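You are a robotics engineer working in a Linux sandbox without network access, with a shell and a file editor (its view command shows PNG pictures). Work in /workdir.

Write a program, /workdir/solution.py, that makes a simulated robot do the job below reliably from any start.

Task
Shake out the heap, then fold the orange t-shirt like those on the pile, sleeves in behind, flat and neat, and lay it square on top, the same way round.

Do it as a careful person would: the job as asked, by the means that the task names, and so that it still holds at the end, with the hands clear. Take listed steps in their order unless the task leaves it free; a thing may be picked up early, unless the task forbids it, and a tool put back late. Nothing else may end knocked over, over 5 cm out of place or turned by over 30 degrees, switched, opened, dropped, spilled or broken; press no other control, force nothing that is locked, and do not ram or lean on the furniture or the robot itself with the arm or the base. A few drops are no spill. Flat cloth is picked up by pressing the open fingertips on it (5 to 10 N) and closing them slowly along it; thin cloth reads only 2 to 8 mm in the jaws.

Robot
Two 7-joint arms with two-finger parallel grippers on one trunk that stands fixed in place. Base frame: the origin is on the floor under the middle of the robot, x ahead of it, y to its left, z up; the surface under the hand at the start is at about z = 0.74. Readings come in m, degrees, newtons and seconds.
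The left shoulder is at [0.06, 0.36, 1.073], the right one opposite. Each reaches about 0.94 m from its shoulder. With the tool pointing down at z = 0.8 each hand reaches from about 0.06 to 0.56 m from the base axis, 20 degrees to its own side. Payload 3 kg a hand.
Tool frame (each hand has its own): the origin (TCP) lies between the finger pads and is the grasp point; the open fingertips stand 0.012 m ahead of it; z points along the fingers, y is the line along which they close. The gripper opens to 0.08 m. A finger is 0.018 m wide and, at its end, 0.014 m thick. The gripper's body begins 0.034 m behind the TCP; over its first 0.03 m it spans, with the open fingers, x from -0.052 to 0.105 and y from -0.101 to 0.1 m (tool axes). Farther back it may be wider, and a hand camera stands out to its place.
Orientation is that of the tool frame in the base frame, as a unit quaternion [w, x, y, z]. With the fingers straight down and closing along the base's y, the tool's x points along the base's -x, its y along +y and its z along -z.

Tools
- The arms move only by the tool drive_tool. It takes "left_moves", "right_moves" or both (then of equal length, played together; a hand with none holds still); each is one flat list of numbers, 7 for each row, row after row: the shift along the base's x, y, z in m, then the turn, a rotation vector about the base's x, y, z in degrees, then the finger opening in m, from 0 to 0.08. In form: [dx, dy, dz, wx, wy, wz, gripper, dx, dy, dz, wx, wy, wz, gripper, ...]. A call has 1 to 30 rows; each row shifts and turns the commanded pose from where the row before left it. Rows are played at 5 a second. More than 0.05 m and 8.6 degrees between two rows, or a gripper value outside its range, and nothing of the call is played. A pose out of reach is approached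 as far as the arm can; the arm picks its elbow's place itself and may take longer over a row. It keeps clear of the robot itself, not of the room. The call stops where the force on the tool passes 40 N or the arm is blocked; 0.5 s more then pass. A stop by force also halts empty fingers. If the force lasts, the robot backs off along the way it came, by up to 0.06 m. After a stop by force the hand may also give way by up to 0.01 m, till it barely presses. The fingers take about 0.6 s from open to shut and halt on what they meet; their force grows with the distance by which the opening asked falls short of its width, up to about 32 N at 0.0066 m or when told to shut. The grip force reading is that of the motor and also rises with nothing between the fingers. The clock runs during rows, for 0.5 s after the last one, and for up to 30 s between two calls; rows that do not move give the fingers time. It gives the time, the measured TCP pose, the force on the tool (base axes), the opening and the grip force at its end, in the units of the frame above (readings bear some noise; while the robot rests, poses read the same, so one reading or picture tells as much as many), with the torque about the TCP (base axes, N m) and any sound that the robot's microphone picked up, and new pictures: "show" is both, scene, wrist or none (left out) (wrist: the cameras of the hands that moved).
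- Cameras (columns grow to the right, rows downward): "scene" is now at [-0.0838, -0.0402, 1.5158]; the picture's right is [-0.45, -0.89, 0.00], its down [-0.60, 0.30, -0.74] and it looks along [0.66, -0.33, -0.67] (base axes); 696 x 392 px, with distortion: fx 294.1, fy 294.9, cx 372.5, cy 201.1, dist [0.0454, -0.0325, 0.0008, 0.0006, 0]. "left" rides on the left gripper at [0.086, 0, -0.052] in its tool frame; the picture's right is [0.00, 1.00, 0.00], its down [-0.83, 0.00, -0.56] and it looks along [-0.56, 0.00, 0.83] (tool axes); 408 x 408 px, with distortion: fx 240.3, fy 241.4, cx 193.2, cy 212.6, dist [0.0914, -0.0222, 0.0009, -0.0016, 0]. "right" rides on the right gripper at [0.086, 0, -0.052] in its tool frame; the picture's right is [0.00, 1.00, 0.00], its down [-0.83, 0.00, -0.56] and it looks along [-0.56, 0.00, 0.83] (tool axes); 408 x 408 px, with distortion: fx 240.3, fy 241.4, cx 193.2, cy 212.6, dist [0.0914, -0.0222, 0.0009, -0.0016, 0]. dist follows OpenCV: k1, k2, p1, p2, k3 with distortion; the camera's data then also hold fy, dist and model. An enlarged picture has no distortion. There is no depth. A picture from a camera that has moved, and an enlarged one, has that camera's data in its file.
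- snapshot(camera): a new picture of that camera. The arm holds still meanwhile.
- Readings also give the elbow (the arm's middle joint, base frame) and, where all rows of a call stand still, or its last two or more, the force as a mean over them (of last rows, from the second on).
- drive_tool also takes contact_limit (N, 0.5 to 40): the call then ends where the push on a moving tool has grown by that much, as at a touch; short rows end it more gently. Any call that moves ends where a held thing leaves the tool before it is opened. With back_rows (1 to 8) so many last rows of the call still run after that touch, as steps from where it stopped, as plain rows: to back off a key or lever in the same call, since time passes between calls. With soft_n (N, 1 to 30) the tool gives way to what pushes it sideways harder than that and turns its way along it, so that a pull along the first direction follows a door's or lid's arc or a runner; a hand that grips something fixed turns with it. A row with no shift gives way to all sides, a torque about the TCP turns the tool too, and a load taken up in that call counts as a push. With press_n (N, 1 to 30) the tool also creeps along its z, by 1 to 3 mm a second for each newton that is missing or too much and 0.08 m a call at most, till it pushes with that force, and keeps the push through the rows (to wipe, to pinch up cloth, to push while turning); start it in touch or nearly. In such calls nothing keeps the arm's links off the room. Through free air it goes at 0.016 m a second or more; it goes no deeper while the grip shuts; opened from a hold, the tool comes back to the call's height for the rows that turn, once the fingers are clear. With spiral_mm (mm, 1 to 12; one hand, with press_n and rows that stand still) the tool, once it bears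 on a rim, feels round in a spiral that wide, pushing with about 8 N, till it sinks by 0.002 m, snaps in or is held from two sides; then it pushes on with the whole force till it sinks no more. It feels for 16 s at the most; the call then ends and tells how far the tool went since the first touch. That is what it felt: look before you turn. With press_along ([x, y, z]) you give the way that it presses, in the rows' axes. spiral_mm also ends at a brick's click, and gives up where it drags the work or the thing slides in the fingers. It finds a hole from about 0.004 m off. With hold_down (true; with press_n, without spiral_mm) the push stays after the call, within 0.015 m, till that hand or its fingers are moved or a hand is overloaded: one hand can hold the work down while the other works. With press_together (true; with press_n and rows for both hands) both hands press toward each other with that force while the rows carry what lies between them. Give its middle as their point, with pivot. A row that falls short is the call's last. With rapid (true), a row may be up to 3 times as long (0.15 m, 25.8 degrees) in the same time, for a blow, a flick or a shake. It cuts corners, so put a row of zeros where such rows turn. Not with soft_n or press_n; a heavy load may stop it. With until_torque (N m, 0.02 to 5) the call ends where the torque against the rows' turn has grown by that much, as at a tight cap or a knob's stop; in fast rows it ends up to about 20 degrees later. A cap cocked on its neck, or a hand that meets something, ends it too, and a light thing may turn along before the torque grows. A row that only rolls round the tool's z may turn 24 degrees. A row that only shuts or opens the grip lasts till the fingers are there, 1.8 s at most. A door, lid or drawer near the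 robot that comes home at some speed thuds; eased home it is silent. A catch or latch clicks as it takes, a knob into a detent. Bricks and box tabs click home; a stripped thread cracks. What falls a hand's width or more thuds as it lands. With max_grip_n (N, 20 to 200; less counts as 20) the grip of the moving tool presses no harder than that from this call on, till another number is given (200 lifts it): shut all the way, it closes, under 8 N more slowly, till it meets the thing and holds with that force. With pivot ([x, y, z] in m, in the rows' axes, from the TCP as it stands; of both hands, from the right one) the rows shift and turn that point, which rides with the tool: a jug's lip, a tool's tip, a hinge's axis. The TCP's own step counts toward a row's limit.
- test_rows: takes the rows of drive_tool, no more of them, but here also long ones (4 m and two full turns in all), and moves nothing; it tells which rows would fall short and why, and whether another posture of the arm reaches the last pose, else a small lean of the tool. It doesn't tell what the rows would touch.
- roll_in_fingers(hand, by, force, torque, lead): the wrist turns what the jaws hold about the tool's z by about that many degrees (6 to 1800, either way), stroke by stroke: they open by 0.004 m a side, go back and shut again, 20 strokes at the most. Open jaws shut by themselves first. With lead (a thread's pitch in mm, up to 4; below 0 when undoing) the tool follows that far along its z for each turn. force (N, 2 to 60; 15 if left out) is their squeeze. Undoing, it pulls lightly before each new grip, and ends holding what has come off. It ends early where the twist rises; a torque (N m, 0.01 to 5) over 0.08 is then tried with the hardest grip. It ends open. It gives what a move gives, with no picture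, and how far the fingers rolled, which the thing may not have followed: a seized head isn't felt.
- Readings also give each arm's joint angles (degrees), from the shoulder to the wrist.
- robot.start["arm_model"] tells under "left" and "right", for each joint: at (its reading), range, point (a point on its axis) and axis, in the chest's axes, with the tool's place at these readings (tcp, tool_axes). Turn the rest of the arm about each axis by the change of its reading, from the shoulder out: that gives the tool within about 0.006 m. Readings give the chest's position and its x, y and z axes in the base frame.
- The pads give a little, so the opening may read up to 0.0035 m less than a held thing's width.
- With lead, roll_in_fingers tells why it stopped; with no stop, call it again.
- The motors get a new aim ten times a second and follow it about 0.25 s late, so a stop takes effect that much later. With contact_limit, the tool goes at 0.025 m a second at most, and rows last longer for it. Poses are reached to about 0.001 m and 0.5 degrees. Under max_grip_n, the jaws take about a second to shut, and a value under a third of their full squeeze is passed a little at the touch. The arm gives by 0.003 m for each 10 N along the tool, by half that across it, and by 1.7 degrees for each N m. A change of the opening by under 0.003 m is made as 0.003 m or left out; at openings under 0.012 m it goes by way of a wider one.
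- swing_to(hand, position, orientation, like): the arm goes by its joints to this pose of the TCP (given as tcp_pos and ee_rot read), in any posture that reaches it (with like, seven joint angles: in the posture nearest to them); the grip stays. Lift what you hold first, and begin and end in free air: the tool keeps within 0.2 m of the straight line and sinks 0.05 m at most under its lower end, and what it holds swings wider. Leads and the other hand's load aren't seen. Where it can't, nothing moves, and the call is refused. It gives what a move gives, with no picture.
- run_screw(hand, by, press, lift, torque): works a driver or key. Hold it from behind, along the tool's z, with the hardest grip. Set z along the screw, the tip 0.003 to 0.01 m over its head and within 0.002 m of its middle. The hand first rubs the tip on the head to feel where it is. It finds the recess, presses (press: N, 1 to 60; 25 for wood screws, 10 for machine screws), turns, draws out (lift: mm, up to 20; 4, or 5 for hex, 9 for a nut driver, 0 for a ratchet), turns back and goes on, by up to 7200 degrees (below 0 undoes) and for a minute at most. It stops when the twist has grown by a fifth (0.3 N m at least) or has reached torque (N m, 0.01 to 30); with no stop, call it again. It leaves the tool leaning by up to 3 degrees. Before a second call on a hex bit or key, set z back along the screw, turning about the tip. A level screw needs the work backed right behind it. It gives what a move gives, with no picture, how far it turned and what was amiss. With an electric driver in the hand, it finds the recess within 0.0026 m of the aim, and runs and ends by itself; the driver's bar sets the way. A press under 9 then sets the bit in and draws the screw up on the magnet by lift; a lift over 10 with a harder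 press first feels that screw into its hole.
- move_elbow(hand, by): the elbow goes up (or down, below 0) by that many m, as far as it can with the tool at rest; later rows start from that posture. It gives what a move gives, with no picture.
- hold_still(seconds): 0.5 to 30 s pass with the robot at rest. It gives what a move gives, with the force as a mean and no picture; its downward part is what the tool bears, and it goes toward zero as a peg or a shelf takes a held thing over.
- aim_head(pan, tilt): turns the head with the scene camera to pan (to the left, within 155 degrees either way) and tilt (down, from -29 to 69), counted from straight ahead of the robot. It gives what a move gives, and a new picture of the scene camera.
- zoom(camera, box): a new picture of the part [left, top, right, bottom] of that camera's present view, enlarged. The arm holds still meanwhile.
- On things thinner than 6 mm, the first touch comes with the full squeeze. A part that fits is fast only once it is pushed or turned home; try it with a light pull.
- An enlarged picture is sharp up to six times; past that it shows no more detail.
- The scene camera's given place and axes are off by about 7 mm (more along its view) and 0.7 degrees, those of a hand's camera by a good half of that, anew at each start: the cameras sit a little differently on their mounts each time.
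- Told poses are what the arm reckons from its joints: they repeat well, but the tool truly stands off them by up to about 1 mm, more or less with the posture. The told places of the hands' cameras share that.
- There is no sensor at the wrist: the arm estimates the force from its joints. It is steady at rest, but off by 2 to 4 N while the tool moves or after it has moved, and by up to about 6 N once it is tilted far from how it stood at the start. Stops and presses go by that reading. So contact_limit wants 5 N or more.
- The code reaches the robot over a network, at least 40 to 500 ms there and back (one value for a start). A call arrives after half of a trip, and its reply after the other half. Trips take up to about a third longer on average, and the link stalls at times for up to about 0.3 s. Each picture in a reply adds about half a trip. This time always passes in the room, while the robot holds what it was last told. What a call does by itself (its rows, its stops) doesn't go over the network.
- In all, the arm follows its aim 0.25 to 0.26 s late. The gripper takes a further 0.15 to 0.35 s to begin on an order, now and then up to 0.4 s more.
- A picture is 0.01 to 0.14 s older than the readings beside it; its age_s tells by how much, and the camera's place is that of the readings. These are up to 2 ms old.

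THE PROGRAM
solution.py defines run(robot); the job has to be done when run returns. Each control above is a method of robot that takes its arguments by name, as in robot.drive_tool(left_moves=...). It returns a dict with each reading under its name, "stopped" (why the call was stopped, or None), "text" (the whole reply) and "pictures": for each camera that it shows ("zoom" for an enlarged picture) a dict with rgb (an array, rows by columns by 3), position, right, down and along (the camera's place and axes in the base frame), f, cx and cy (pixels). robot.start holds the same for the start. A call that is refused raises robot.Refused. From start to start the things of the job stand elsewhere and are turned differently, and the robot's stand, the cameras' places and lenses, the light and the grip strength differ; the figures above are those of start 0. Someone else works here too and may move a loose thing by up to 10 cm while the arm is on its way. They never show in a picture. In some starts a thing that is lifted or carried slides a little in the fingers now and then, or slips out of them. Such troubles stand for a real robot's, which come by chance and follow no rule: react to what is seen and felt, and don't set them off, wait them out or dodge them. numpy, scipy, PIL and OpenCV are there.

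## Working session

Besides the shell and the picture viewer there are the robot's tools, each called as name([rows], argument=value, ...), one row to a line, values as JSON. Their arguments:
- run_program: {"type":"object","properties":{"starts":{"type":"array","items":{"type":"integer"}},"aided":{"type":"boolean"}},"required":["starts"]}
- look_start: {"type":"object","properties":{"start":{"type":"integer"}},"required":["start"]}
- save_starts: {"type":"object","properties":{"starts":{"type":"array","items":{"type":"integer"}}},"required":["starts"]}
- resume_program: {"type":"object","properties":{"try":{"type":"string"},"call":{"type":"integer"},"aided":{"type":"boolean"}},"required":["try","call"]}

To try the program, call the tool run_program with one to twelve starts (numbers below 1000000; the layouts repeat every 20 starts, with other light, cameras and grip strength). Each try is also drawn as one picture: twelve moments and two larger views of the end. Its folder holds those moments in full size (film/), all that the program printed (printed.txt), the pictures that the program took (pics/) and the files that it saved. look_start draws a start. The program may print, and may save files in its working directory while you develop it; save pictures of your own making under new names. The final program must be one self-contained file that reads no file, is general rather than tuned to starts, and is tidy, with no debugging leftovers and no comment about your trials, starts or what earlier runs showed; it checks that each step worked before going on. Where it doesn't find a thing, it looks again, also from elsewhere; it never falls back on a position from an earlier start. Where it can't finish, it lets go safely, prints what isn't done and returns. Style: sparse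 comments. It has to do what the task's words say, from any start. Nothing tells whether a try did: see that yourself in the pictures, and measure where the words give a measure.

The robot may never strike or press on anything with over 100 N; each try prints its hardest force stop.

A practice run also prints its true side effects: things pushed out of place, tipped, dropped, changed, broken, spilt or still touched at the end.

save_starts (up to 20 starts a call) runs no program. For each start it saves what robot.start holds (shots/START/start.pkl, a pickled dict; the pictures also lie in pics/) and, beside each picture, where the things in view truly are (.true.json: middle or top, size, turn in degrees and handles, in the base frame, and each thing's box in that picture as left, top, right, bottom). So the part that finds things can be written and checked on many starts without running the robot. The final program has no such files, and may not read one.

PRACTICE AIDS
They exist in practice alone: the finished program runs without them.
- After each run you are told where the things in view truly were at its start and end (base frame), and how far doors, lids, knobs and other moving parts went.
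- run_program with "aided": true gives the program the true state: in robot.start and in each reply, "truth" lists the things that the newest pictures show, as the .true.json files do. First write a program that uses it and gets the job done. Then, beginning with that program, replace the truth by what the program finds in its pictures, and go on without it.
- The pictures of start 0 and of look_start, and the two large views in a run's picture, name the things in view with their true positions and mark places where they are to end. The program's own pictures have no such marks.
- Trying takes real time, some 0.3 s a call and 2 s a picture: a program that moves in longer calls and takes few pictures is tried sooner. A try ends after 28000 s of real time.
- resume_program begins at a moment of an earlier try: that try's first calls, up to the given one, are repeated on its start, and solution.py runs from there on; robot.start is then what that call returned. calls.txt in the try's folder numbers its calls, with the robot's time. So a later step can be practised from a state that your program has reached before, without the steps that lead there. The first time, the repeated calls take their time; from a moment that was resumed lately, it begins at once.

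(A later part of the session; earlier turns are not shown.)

View /workdir/pics/sheet0.png

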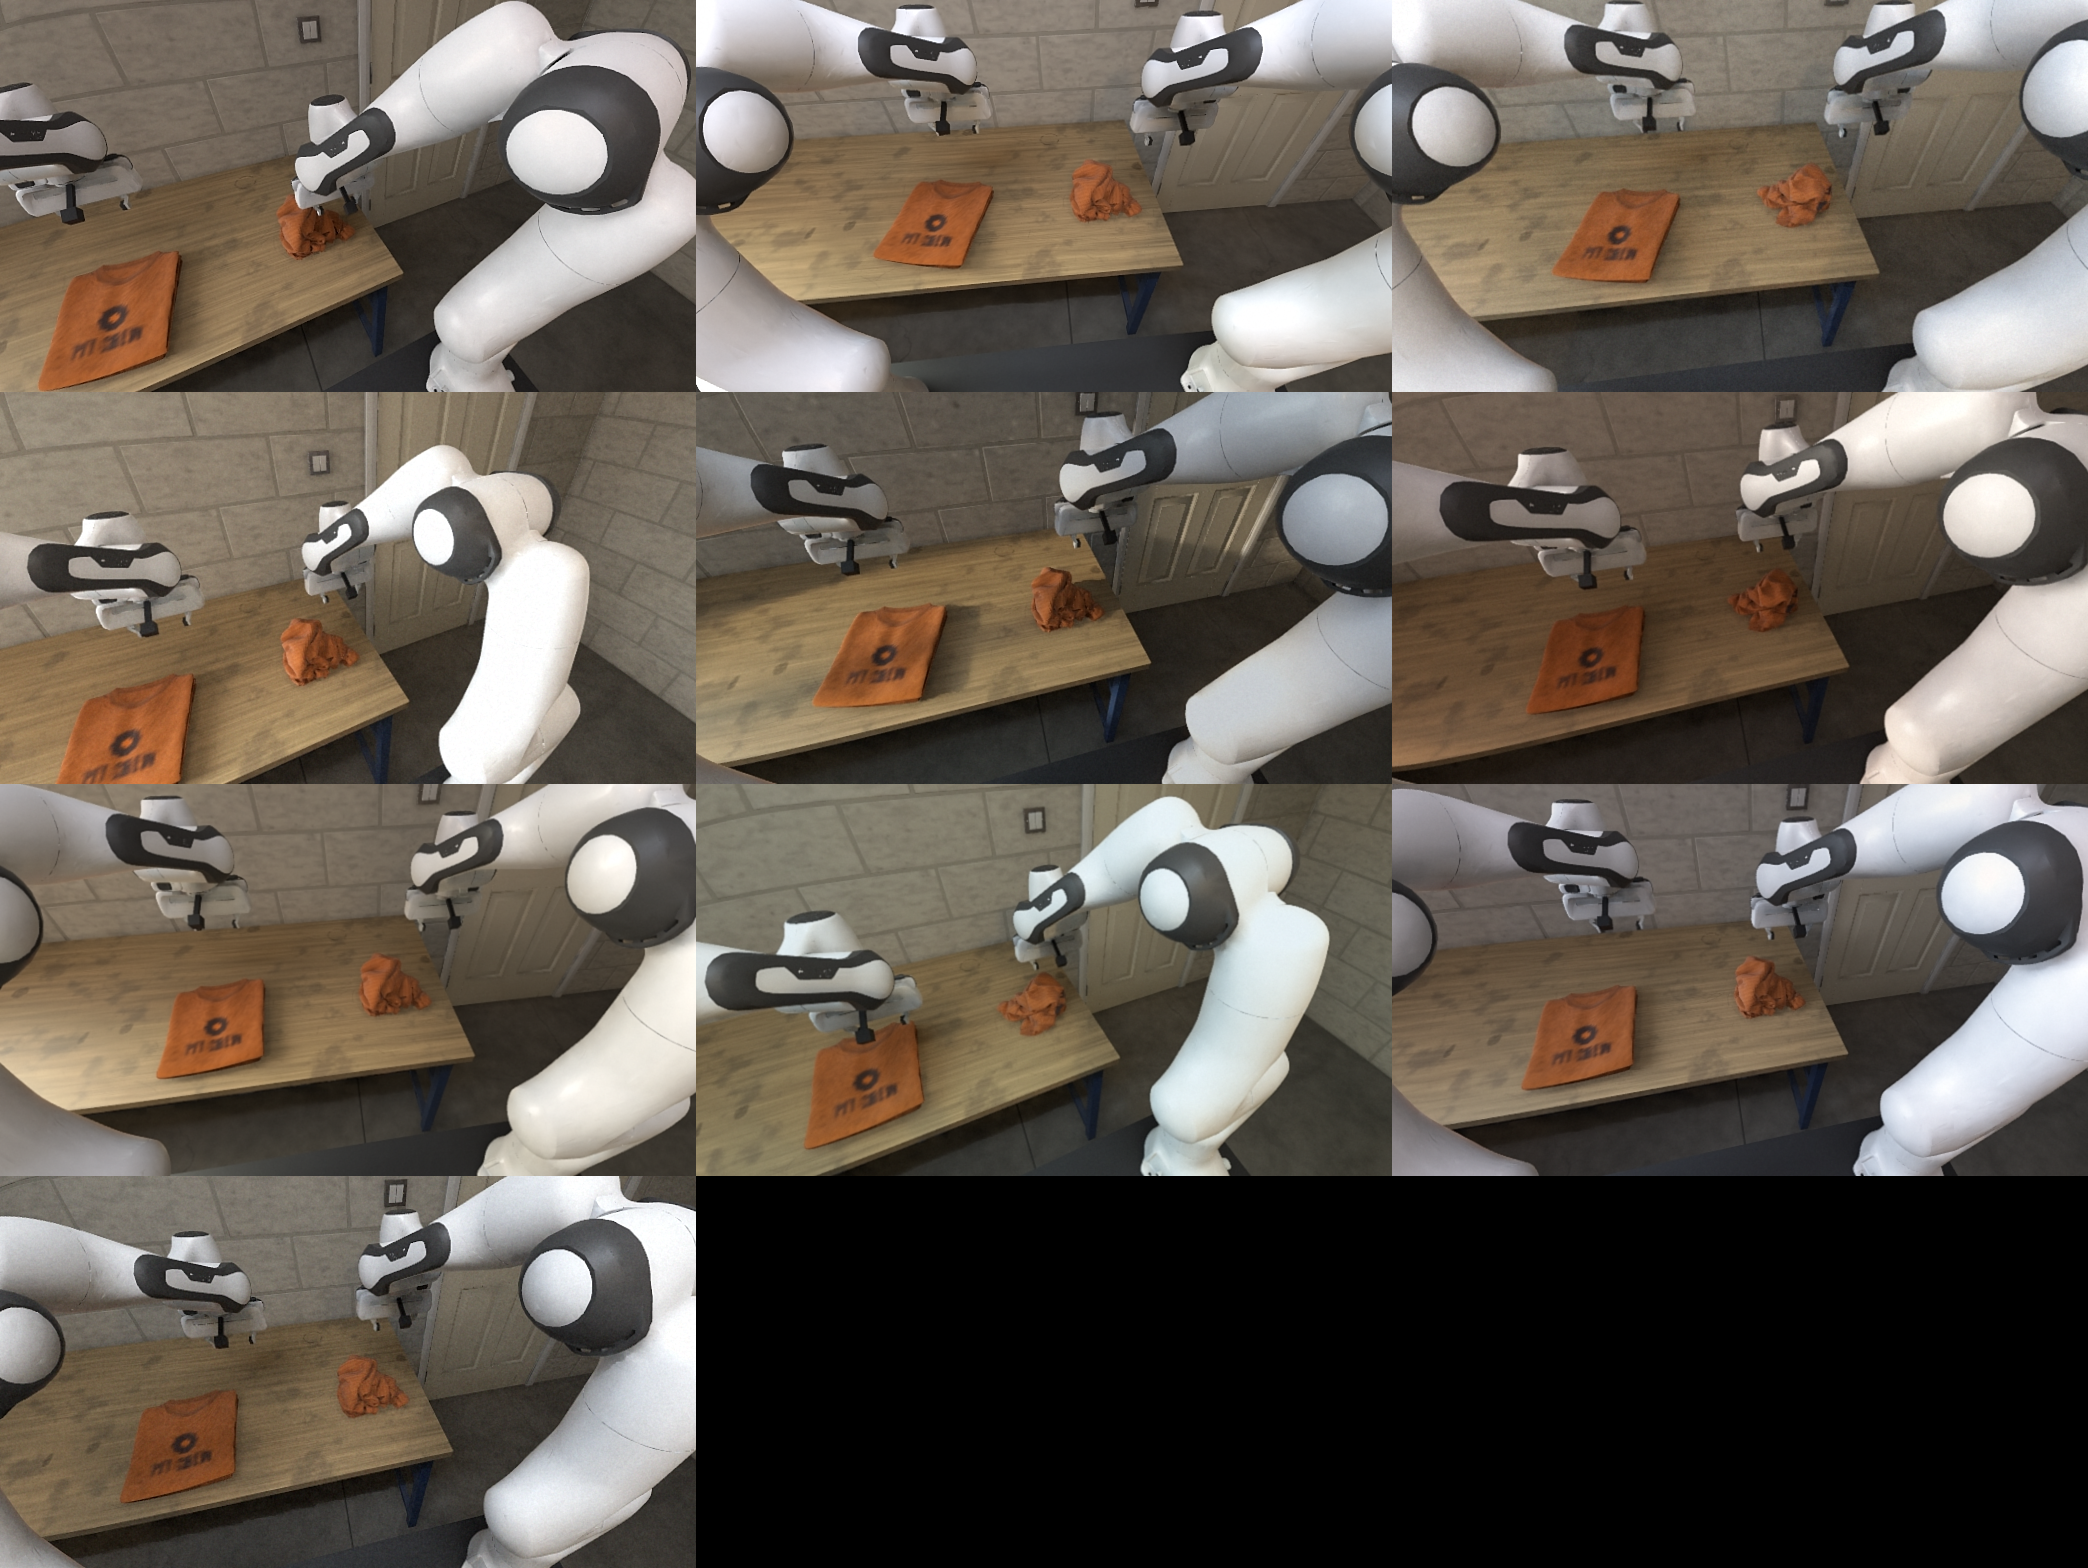

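View /workdir/pics/sheet1.png

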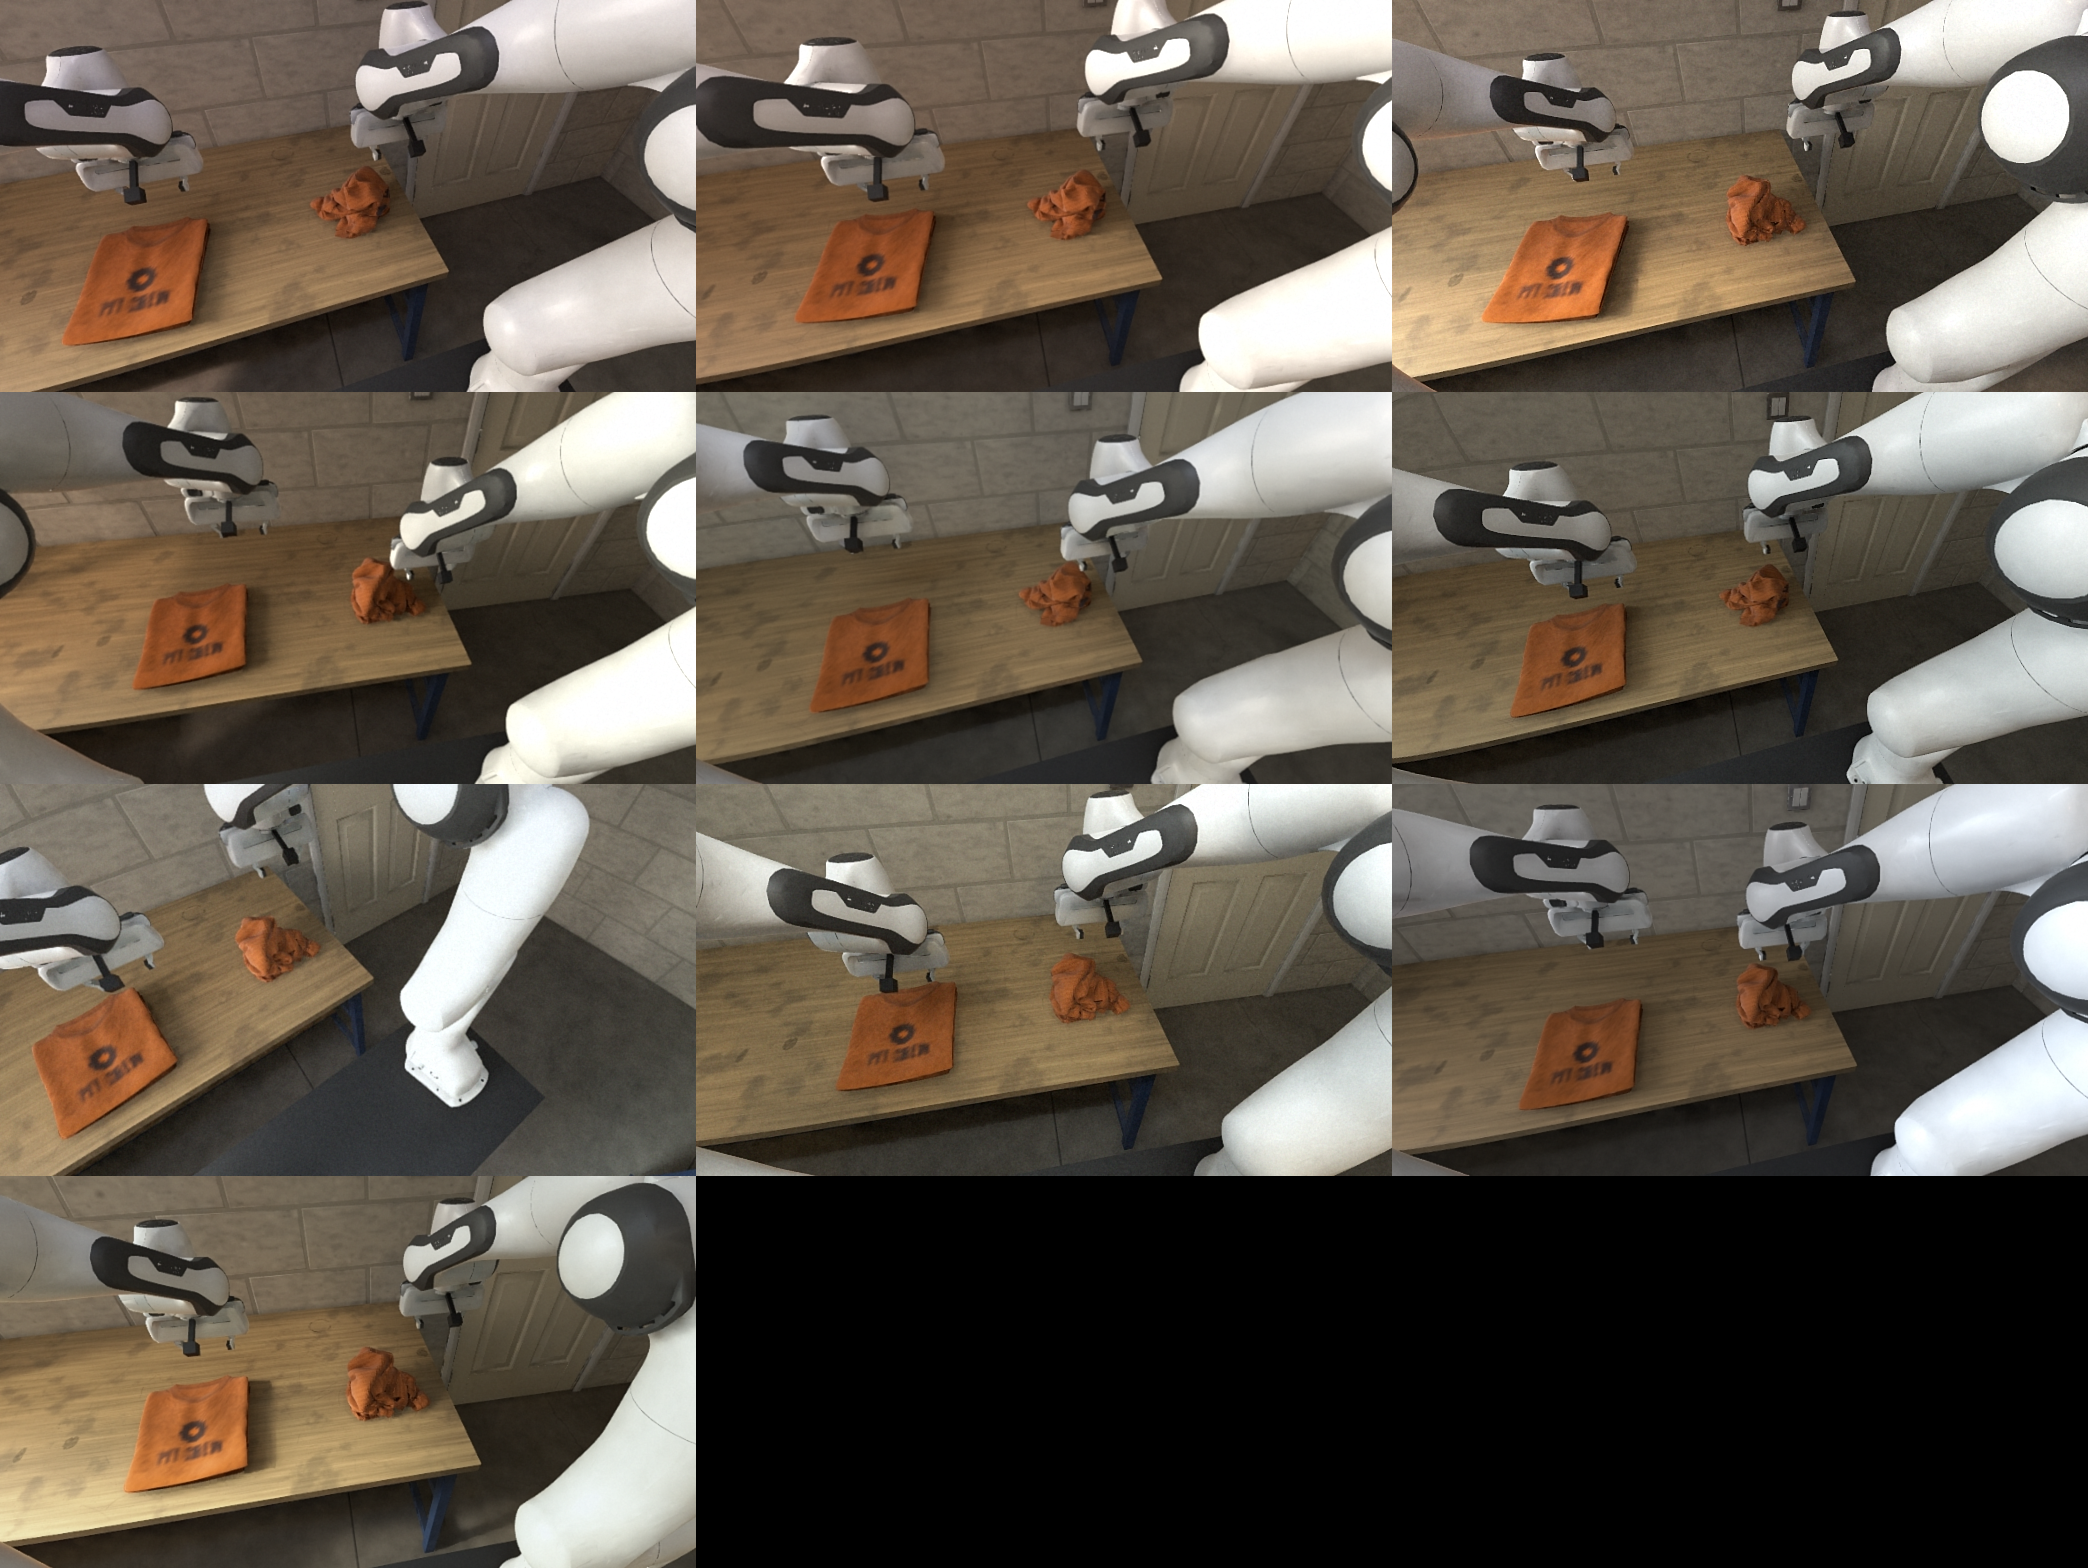

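```bash
mkdir -p /workdir/dev; cd /workdir; cat > dev/geo.py <<'EOF'
import numpy as np, cv2, json, pickle
from PIL import Image
def proj(p,P):
    P=np.asarray(P,float); d=P-np.asarray(p['position'])
    x=d@np.asarray(p['right']); y=d@np.asarray(p['down']); z=d@np.asarray(p['along'])
    z=np.where(z<1e-3,1e-3,z)
    x=x/z;y=y/z
    k=p.get('dist')
    if k is not None:
        r2=np.minimum(x*x+y*y,2.5); g=1+k[0]*r2+k[1]*r2*r2
        x,y=x*g+2*k[2]*x*y+k[3]*(r2+2*x*x), y*g+k[2]*(r2+2*y*y)+2*k[3]*x*y
    return np.stack([p['cx']+p['f']*x,p['cy']+p.get('fy',p['f'])*y],-1)
def top(p,z=0.74,xr=(0.1,1.1),yr=(-0.7,1.3),res=0.002):
    xs=np.arange(xr[1],xr[0],-res); ys=np.arange(yr[1],yr[0],-res)
    X,Y=np.meshgrid(xs,ys,indexing='ij')
    uv=proj(p,np.stack([X,Y,np.full_like(X,z)],-1)).astype(np.float32)
    return cv2.remap(p['rgb'],uv[...,0],uv[...,1],cv2.INTER_CUBIC)
def grid(im,xr=(0.1,1.1),yr=(-0.7,1.3),res=0.002):
    im=im.copy()
    for x in np.arange(np.ceil(xr[0]*10)/10,xr[1],0.1):
        r=int(round((xr[1]-x)/res)); cv2.line(im,(0,r),(8,r),(0,255,255),1); cv2.putText(im,f'{x:.1f}',(10,r+4),0,0.35,(0,255,255),1)
        for y in np.arange(np.ceil(yr[0]*10)/10,yr[1],0.1):
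            cv2.circle(im,(int(round((yr[1]-y)/res)),r),1,(0,255,255),-1)
    for y in np.arange(np.ceil(yr[0]*10)/10,yr[1],0.1):
        c=int(round((yr[1]-y)/res)); cv2.putText(im,f'{y:.1f}',(c-10,12),0,0.35,(0,255,255),1)
    return im
def load(png):
    p=json.load(open(png[:-4]+'.json')); p['rgb']=np.array(Image.open(png).convert('RGB')); return p
EOF
python3 -c "
import sys; sys.path.insert(0,'dev')
from geo import *
ims=[grid(top(pickle.load(open(f'shots/{i}/start.pkl','rb'))['pictures']['scene'])) for i in (1,6)]
Image.fromarray(np.vstack(ims)).save('pics/top.png')
"
cat > solution.py <<'EOF'
import time, numpy as np
def run(robot):
    t=time.time()
    def P(n,r):
        print(n, round(time.time()-t,1), r['text'][:2000]); print(r.get('truth'))
    P('start',robot.start)
    r=robot.aim_head(pan=0,tilt=45); P('aim',r)
    p=np.array(r['right_tcp_pos'])
    def go(d,n,g,**k):
        rows=[]
        for i in range(n): rows+=list(np.array(d)/n)+[0,0,0,g]
        return robot.drive_tool(right_moves=[float(x) for x in rows],**k)
    r=go(np.array([0.66,-0.14,0.93])-p,8,0.08,show='both'); P('above',r)
    r=go([0,0,-0.11],6,0.08); P('down',r)
    r=go([0,0,0],4,0.0,show='both'); P('shut',r)
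    r=go([-0.1,0.05,0.5],15,0.0,show='both'); P('lift',r)
    r=go([0,0,0.2],8,0.0,show='both'); P('lift',r)
    r=robot.aim_head(pan=0,tilt=25); P('aim',r)
    r=robot.zoom(camera='scene',box=[250,0,550,392]); P('zoom',r); print({k:(v if k!='rgb' else v.shape) for k,v in r['pictures']['zoom'].items()})
    print(r.keys())
EOF
```

```text
(no output)
```

View /workdir/pics/top.png

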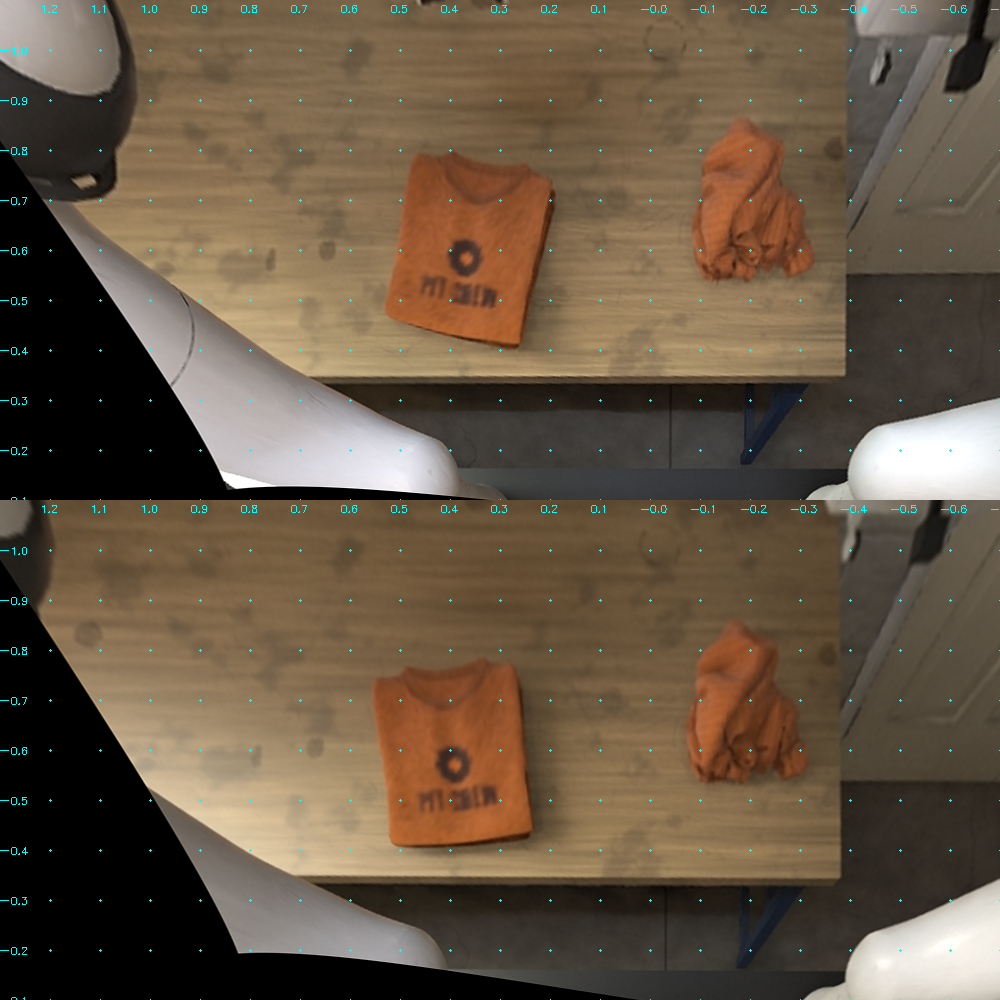

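run_program(starts=[0], aided=true)

```text
start 0: the program ran to its end; ended at 15 s after 8 calls; force stops 0; side effects: work tee is still touched; picture: runs/003_start0/film.png
truly, at the start (base frame, m): orange t-shirt middle [0.632, -0.167, 0.784], its own corners (two of the hem, then the upper outer ends) [[0.538, -0.175, 0.743], [0.642, -0.149, 0.742], [0.551, -0.292, 0.752], [0.563, -0.108, 0.741]], the middle of its top edge [0.741, -0.199, 0.744], 12% lying open; folded orange t-shirt middle [0.582, 0.372, 0.769], turned -95.0 degrees; folded orange t-shirt middle [0.599, 0.369, 0.749], turned -98.0 degrees
truly, at the end (base frame, m): orange t-shirt middle [0.555, -0.09, 1.214], its own corners (two of the hem, then the upper outer ends) [[0.51, -0.152, 1.036], [0.545, -0.061, 1.138], [0.587, -0.127, 1.094], [0.465, -0.07, 1.014]], the middle of its top edge [0.629, -0.011, 1.103], 9% lying open; folded orange t-shirt middle [0.582, 0.372, 0.769], turned -95.0 degrees; folded orange t-shirt middle [0.599, 0.369, 0.749], turned -98.0 degrees
 'foot_top_z': [0.736, 0.762]}]
aim 80.7 time: 14.9
left_tcp_pos: [0.6265, 0.2763, 1.046]
left_ee_rot: [0.001, 0.0, 1.0, 0.0]
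left_force: [-1.1, -0.4, -0.1]
left_torque: [0.02, -0.18, 0.13]
left_opening: 0.08
left_grasp_force: 0.1
left_joint angles: [4.3, 5.6, 4.2, 115.4, -0.5, 58.9, 8.8]
left_elbow: [0.1721, 0.346, 1.38]
right_tcp_pos: [0.5596, -0.0905, 1.4023]
right_ee_rot: [0.001, -0.001, 1.0, -0.001]
right_force: [-1.1, 0.9, -2.2]
right_torque: [-0.02, -0.12, -0.11]
right_opening: 0.0071
right_grasp_force: 18.8
right_joint angles: [23.0, 27.3, 13.3, 27.0, -7.7, 126.0, 30.2]
right_elbow: [0.252, -0.2581, 1.3167]
chest position: [-0.0001, 0.0001, 1.0729]
chest axes: [[1.0, 0.0, 0.0], [0.0, 1.0, 0.0], [0.0, 0.0, 1.0]]
head pan, tilt: [0.0, 24.9]
[{'name': 'orange t-shirt', 'centre': [0.555, -0.09, 1.214], 'corners': [[0.432, -0.121, 1.124], [0.544, -0.179, 1.074], [0.645, -0.025, 1.102], [0.54, 0.006, 1.058]], 'top_z': 1.428, 'own_corners': [[0.511, -0.152, 1.036], [0.546, -0.061, 1.138], [0.587, -0.127, 1.094], [0.467, -0.068, 1.013]], 'lies_open': 0.09, 'neck': [0.629, -0.011, 1.103]}, {'name': 'folded orange t-shirt', 'centre': [0.582, 0.372, 0.769], 'size': [0.286, 0.372, 0.02], 'yaw': -95.0, 'tilt': 0, 'foot_top_z': [0.76, 0.779]}, {'name': 'folded orange t-shirt', 'centre': [0.599, 0.369, 0.749], 'size': [0.286, 0.372, 0.02], 'yaw': -98.0, 'tilt': 0, 'foot_top_z': [0.736, 0.762]}]
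zoom 82.2 1.01 times; it has an f, cx and cy of its own
[{'name': 'orange t-shirt', 'centre': [0.555, -0.09, 1.214], 'corners': [[0.432, -0.123, 1.124], [0.544, -0.179, 1.074], [0.645, -0.025, 1.102], [0.539, 0.005, 1.058]], 'top_z': 1.428, 'own_corners': [[0.511, -0.152, 1.036], [0.545, -0.061, 1.138], [0.587, -0.127, 1.094], [0.466, -0.069, 1.014]], 'lies_open': 0.09, 'neck': [0.629, -0.011, 1.103]}, {'name': 'folded orange t-shirt', 'centre': [0.582, 0.372, 0.769], 'size': [0.286, 0.372, 0.02], 'yaw': -95.0, 'tilt': 0, 'foot_top_z': [0.76, 0.779]}, {'name': 'folded orange t-shirt', 'centre': [0.599, 0.369, 0.749], 'size': [0.286, 0.372, 0.02], 'yaw': -98.0, 'tilt': 0, 'foot_top_z': [0.736, 0.762]}]
{'position': array([-0.0644,  0.    ,  1.5443]), 'right': array([ 4.e-04, -1.e+00,  0.e+00]), 'down': array([-4.215e-01, -2.000e-04, -9.068e-01]), 'along': array([ 9.068e-01,  4.000e-04, -4.215e-01]), 'f': 297.0, 'cx': 320.9, 'cy': 200.0, 'age_s': 0.044, 'rgb': (390, 696, 3)}
dict_keys(['stopped', 'text', '1.01 times; it has an f, cx and cy of its own', 'truth', 'pictures'])
```

View /workdir/runs/003_start0/film.png

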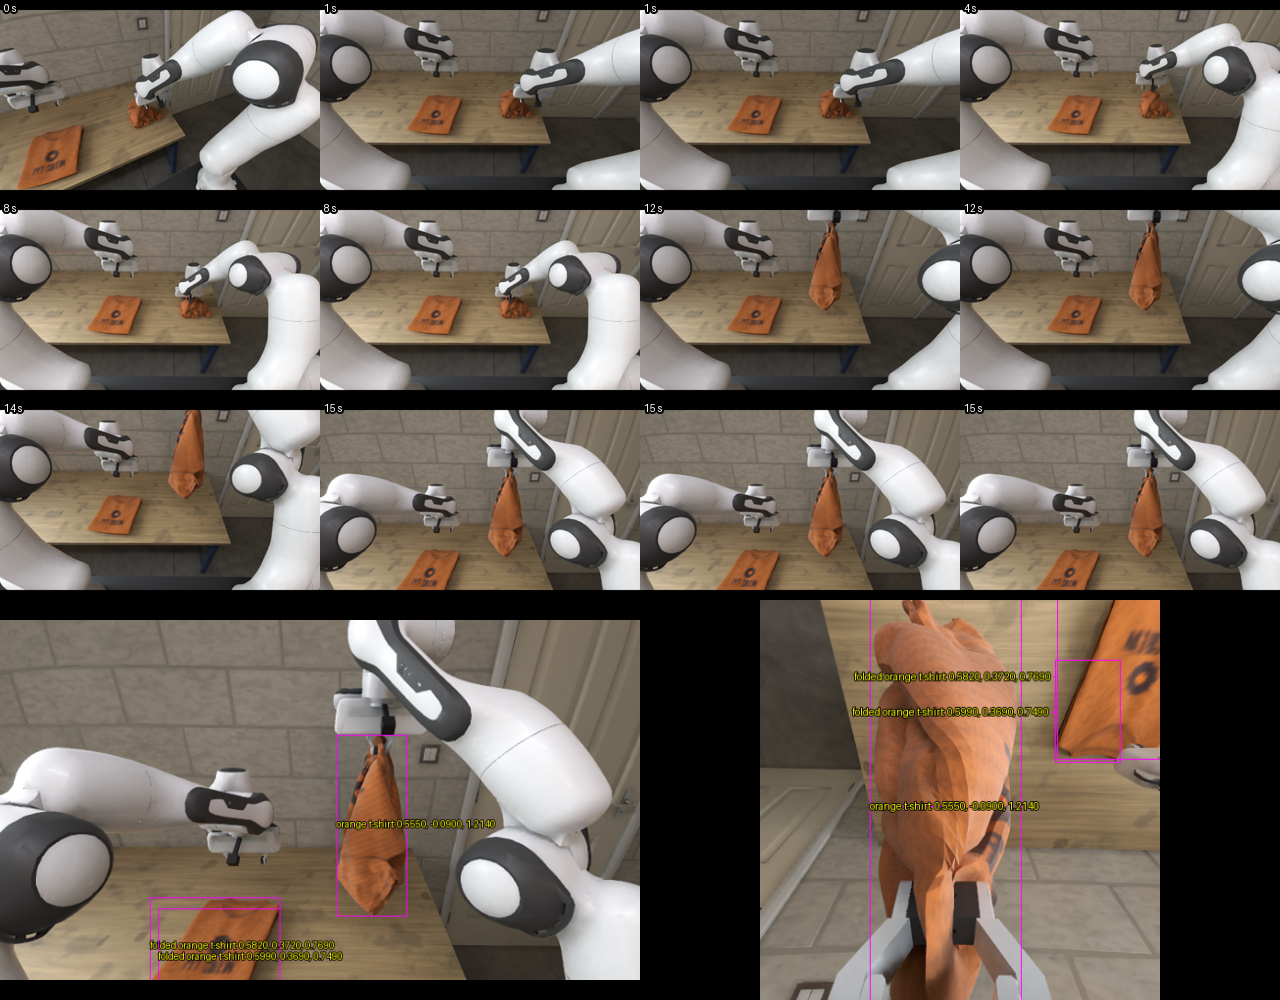

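```bash
cd /workdir; ls -R runs/003_start0; cat runs/003_start0/calls.txt; grep -E "^(start|aim|above|down|shut|lift|zoom)|right_opening|right_force" runs/003_start0/printed.txt
```

```text
runs/003_start0:
calls.txt
film
film.png
pics
printed.txt
solution.py

runs/003_start0/film:
00_0s.png
01_1s.png
02_1s.png
03_4s.png
04_8s.png
05_8s.png
06_12s.png
07_12s.png
08_14s.png
09_15s.png
10_15s.png
11_15s.png

runs/003_start0/pics:
000_left.json
000_left.png
000_right.json
000_right.png
000_scene.json
000_scene.png
001_scene.json
001_scene.png
002_right.json
002_right.png
002_scene.json
002_scene.png
004_right.json
004_right.png
004_scene.json
004_scene.png
005_right.json
005_right.png
005_scene.json
005_scene.png
006_right.json
006_right.png
006_scene.json
006_scene.png
007_scene.json
007_scene.png
008_zoom.json
008_zoom.png
1 1.4 s aim_head
2 3.5 s drive_tool
3 5.3 s drive_tool
4 8.5 s drive_tool
5 12.1 s drive_tool
6 13.5 s drive_tool
7 14.9 s aim_head
8 14.9 s zoom
start 0.0 time: 0.0
right_force: [0.0, 0.0, 0.0]
right_opening: 0.08
aim 1.8 time: 1.4
right_force: [-0.2, 0.2, 0.0]
right_opening: 0.08
above 4.4 time: 3.5
right_force: [-1.1, 0.2, -1.1]
right_opening: 0.08
down 11.7 time: 5.3
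right_force: [-0.2, 0.6, -0.6]
right_opening: 0.08
shut 36.5 time: 8.5
right_force: [-0.5, -0.1, -0.8]
right_opening: 0.0072
lift 63.1 time: 12.1
right_force: [-1.4, -0.4, -2.9]
right_opening: 0.0071
lift 73.2 time: 13.5
right_force: [-0.4, 1.7, -2.4]
right_opening: 0.0071
aim 80.7 time: 14.9
right_force: [-1.1, 0.9, -2.2]
right_opening: 0.0071
zoom 82.2 1.01 times; it has an f, cx and cy of its own
```

```bash
cd /workdir; python3 -c "
from PIL import Image
r='runs/003_start0/pics/'
W=Image.new('RGB',(408*3,408+390))
for i,n in enumerate(['002_right','004_right','006_right']): W.paste(Image.open(r+n+'.png'),(408*i,0))
W.paste(Image.open(r+'008_zoom.png'),(0,408))
W.resize((W.width*3//2,W.height*3//2),Image.LANCZOS).save('pics/a.png')
"
```

```text
(no output)
```

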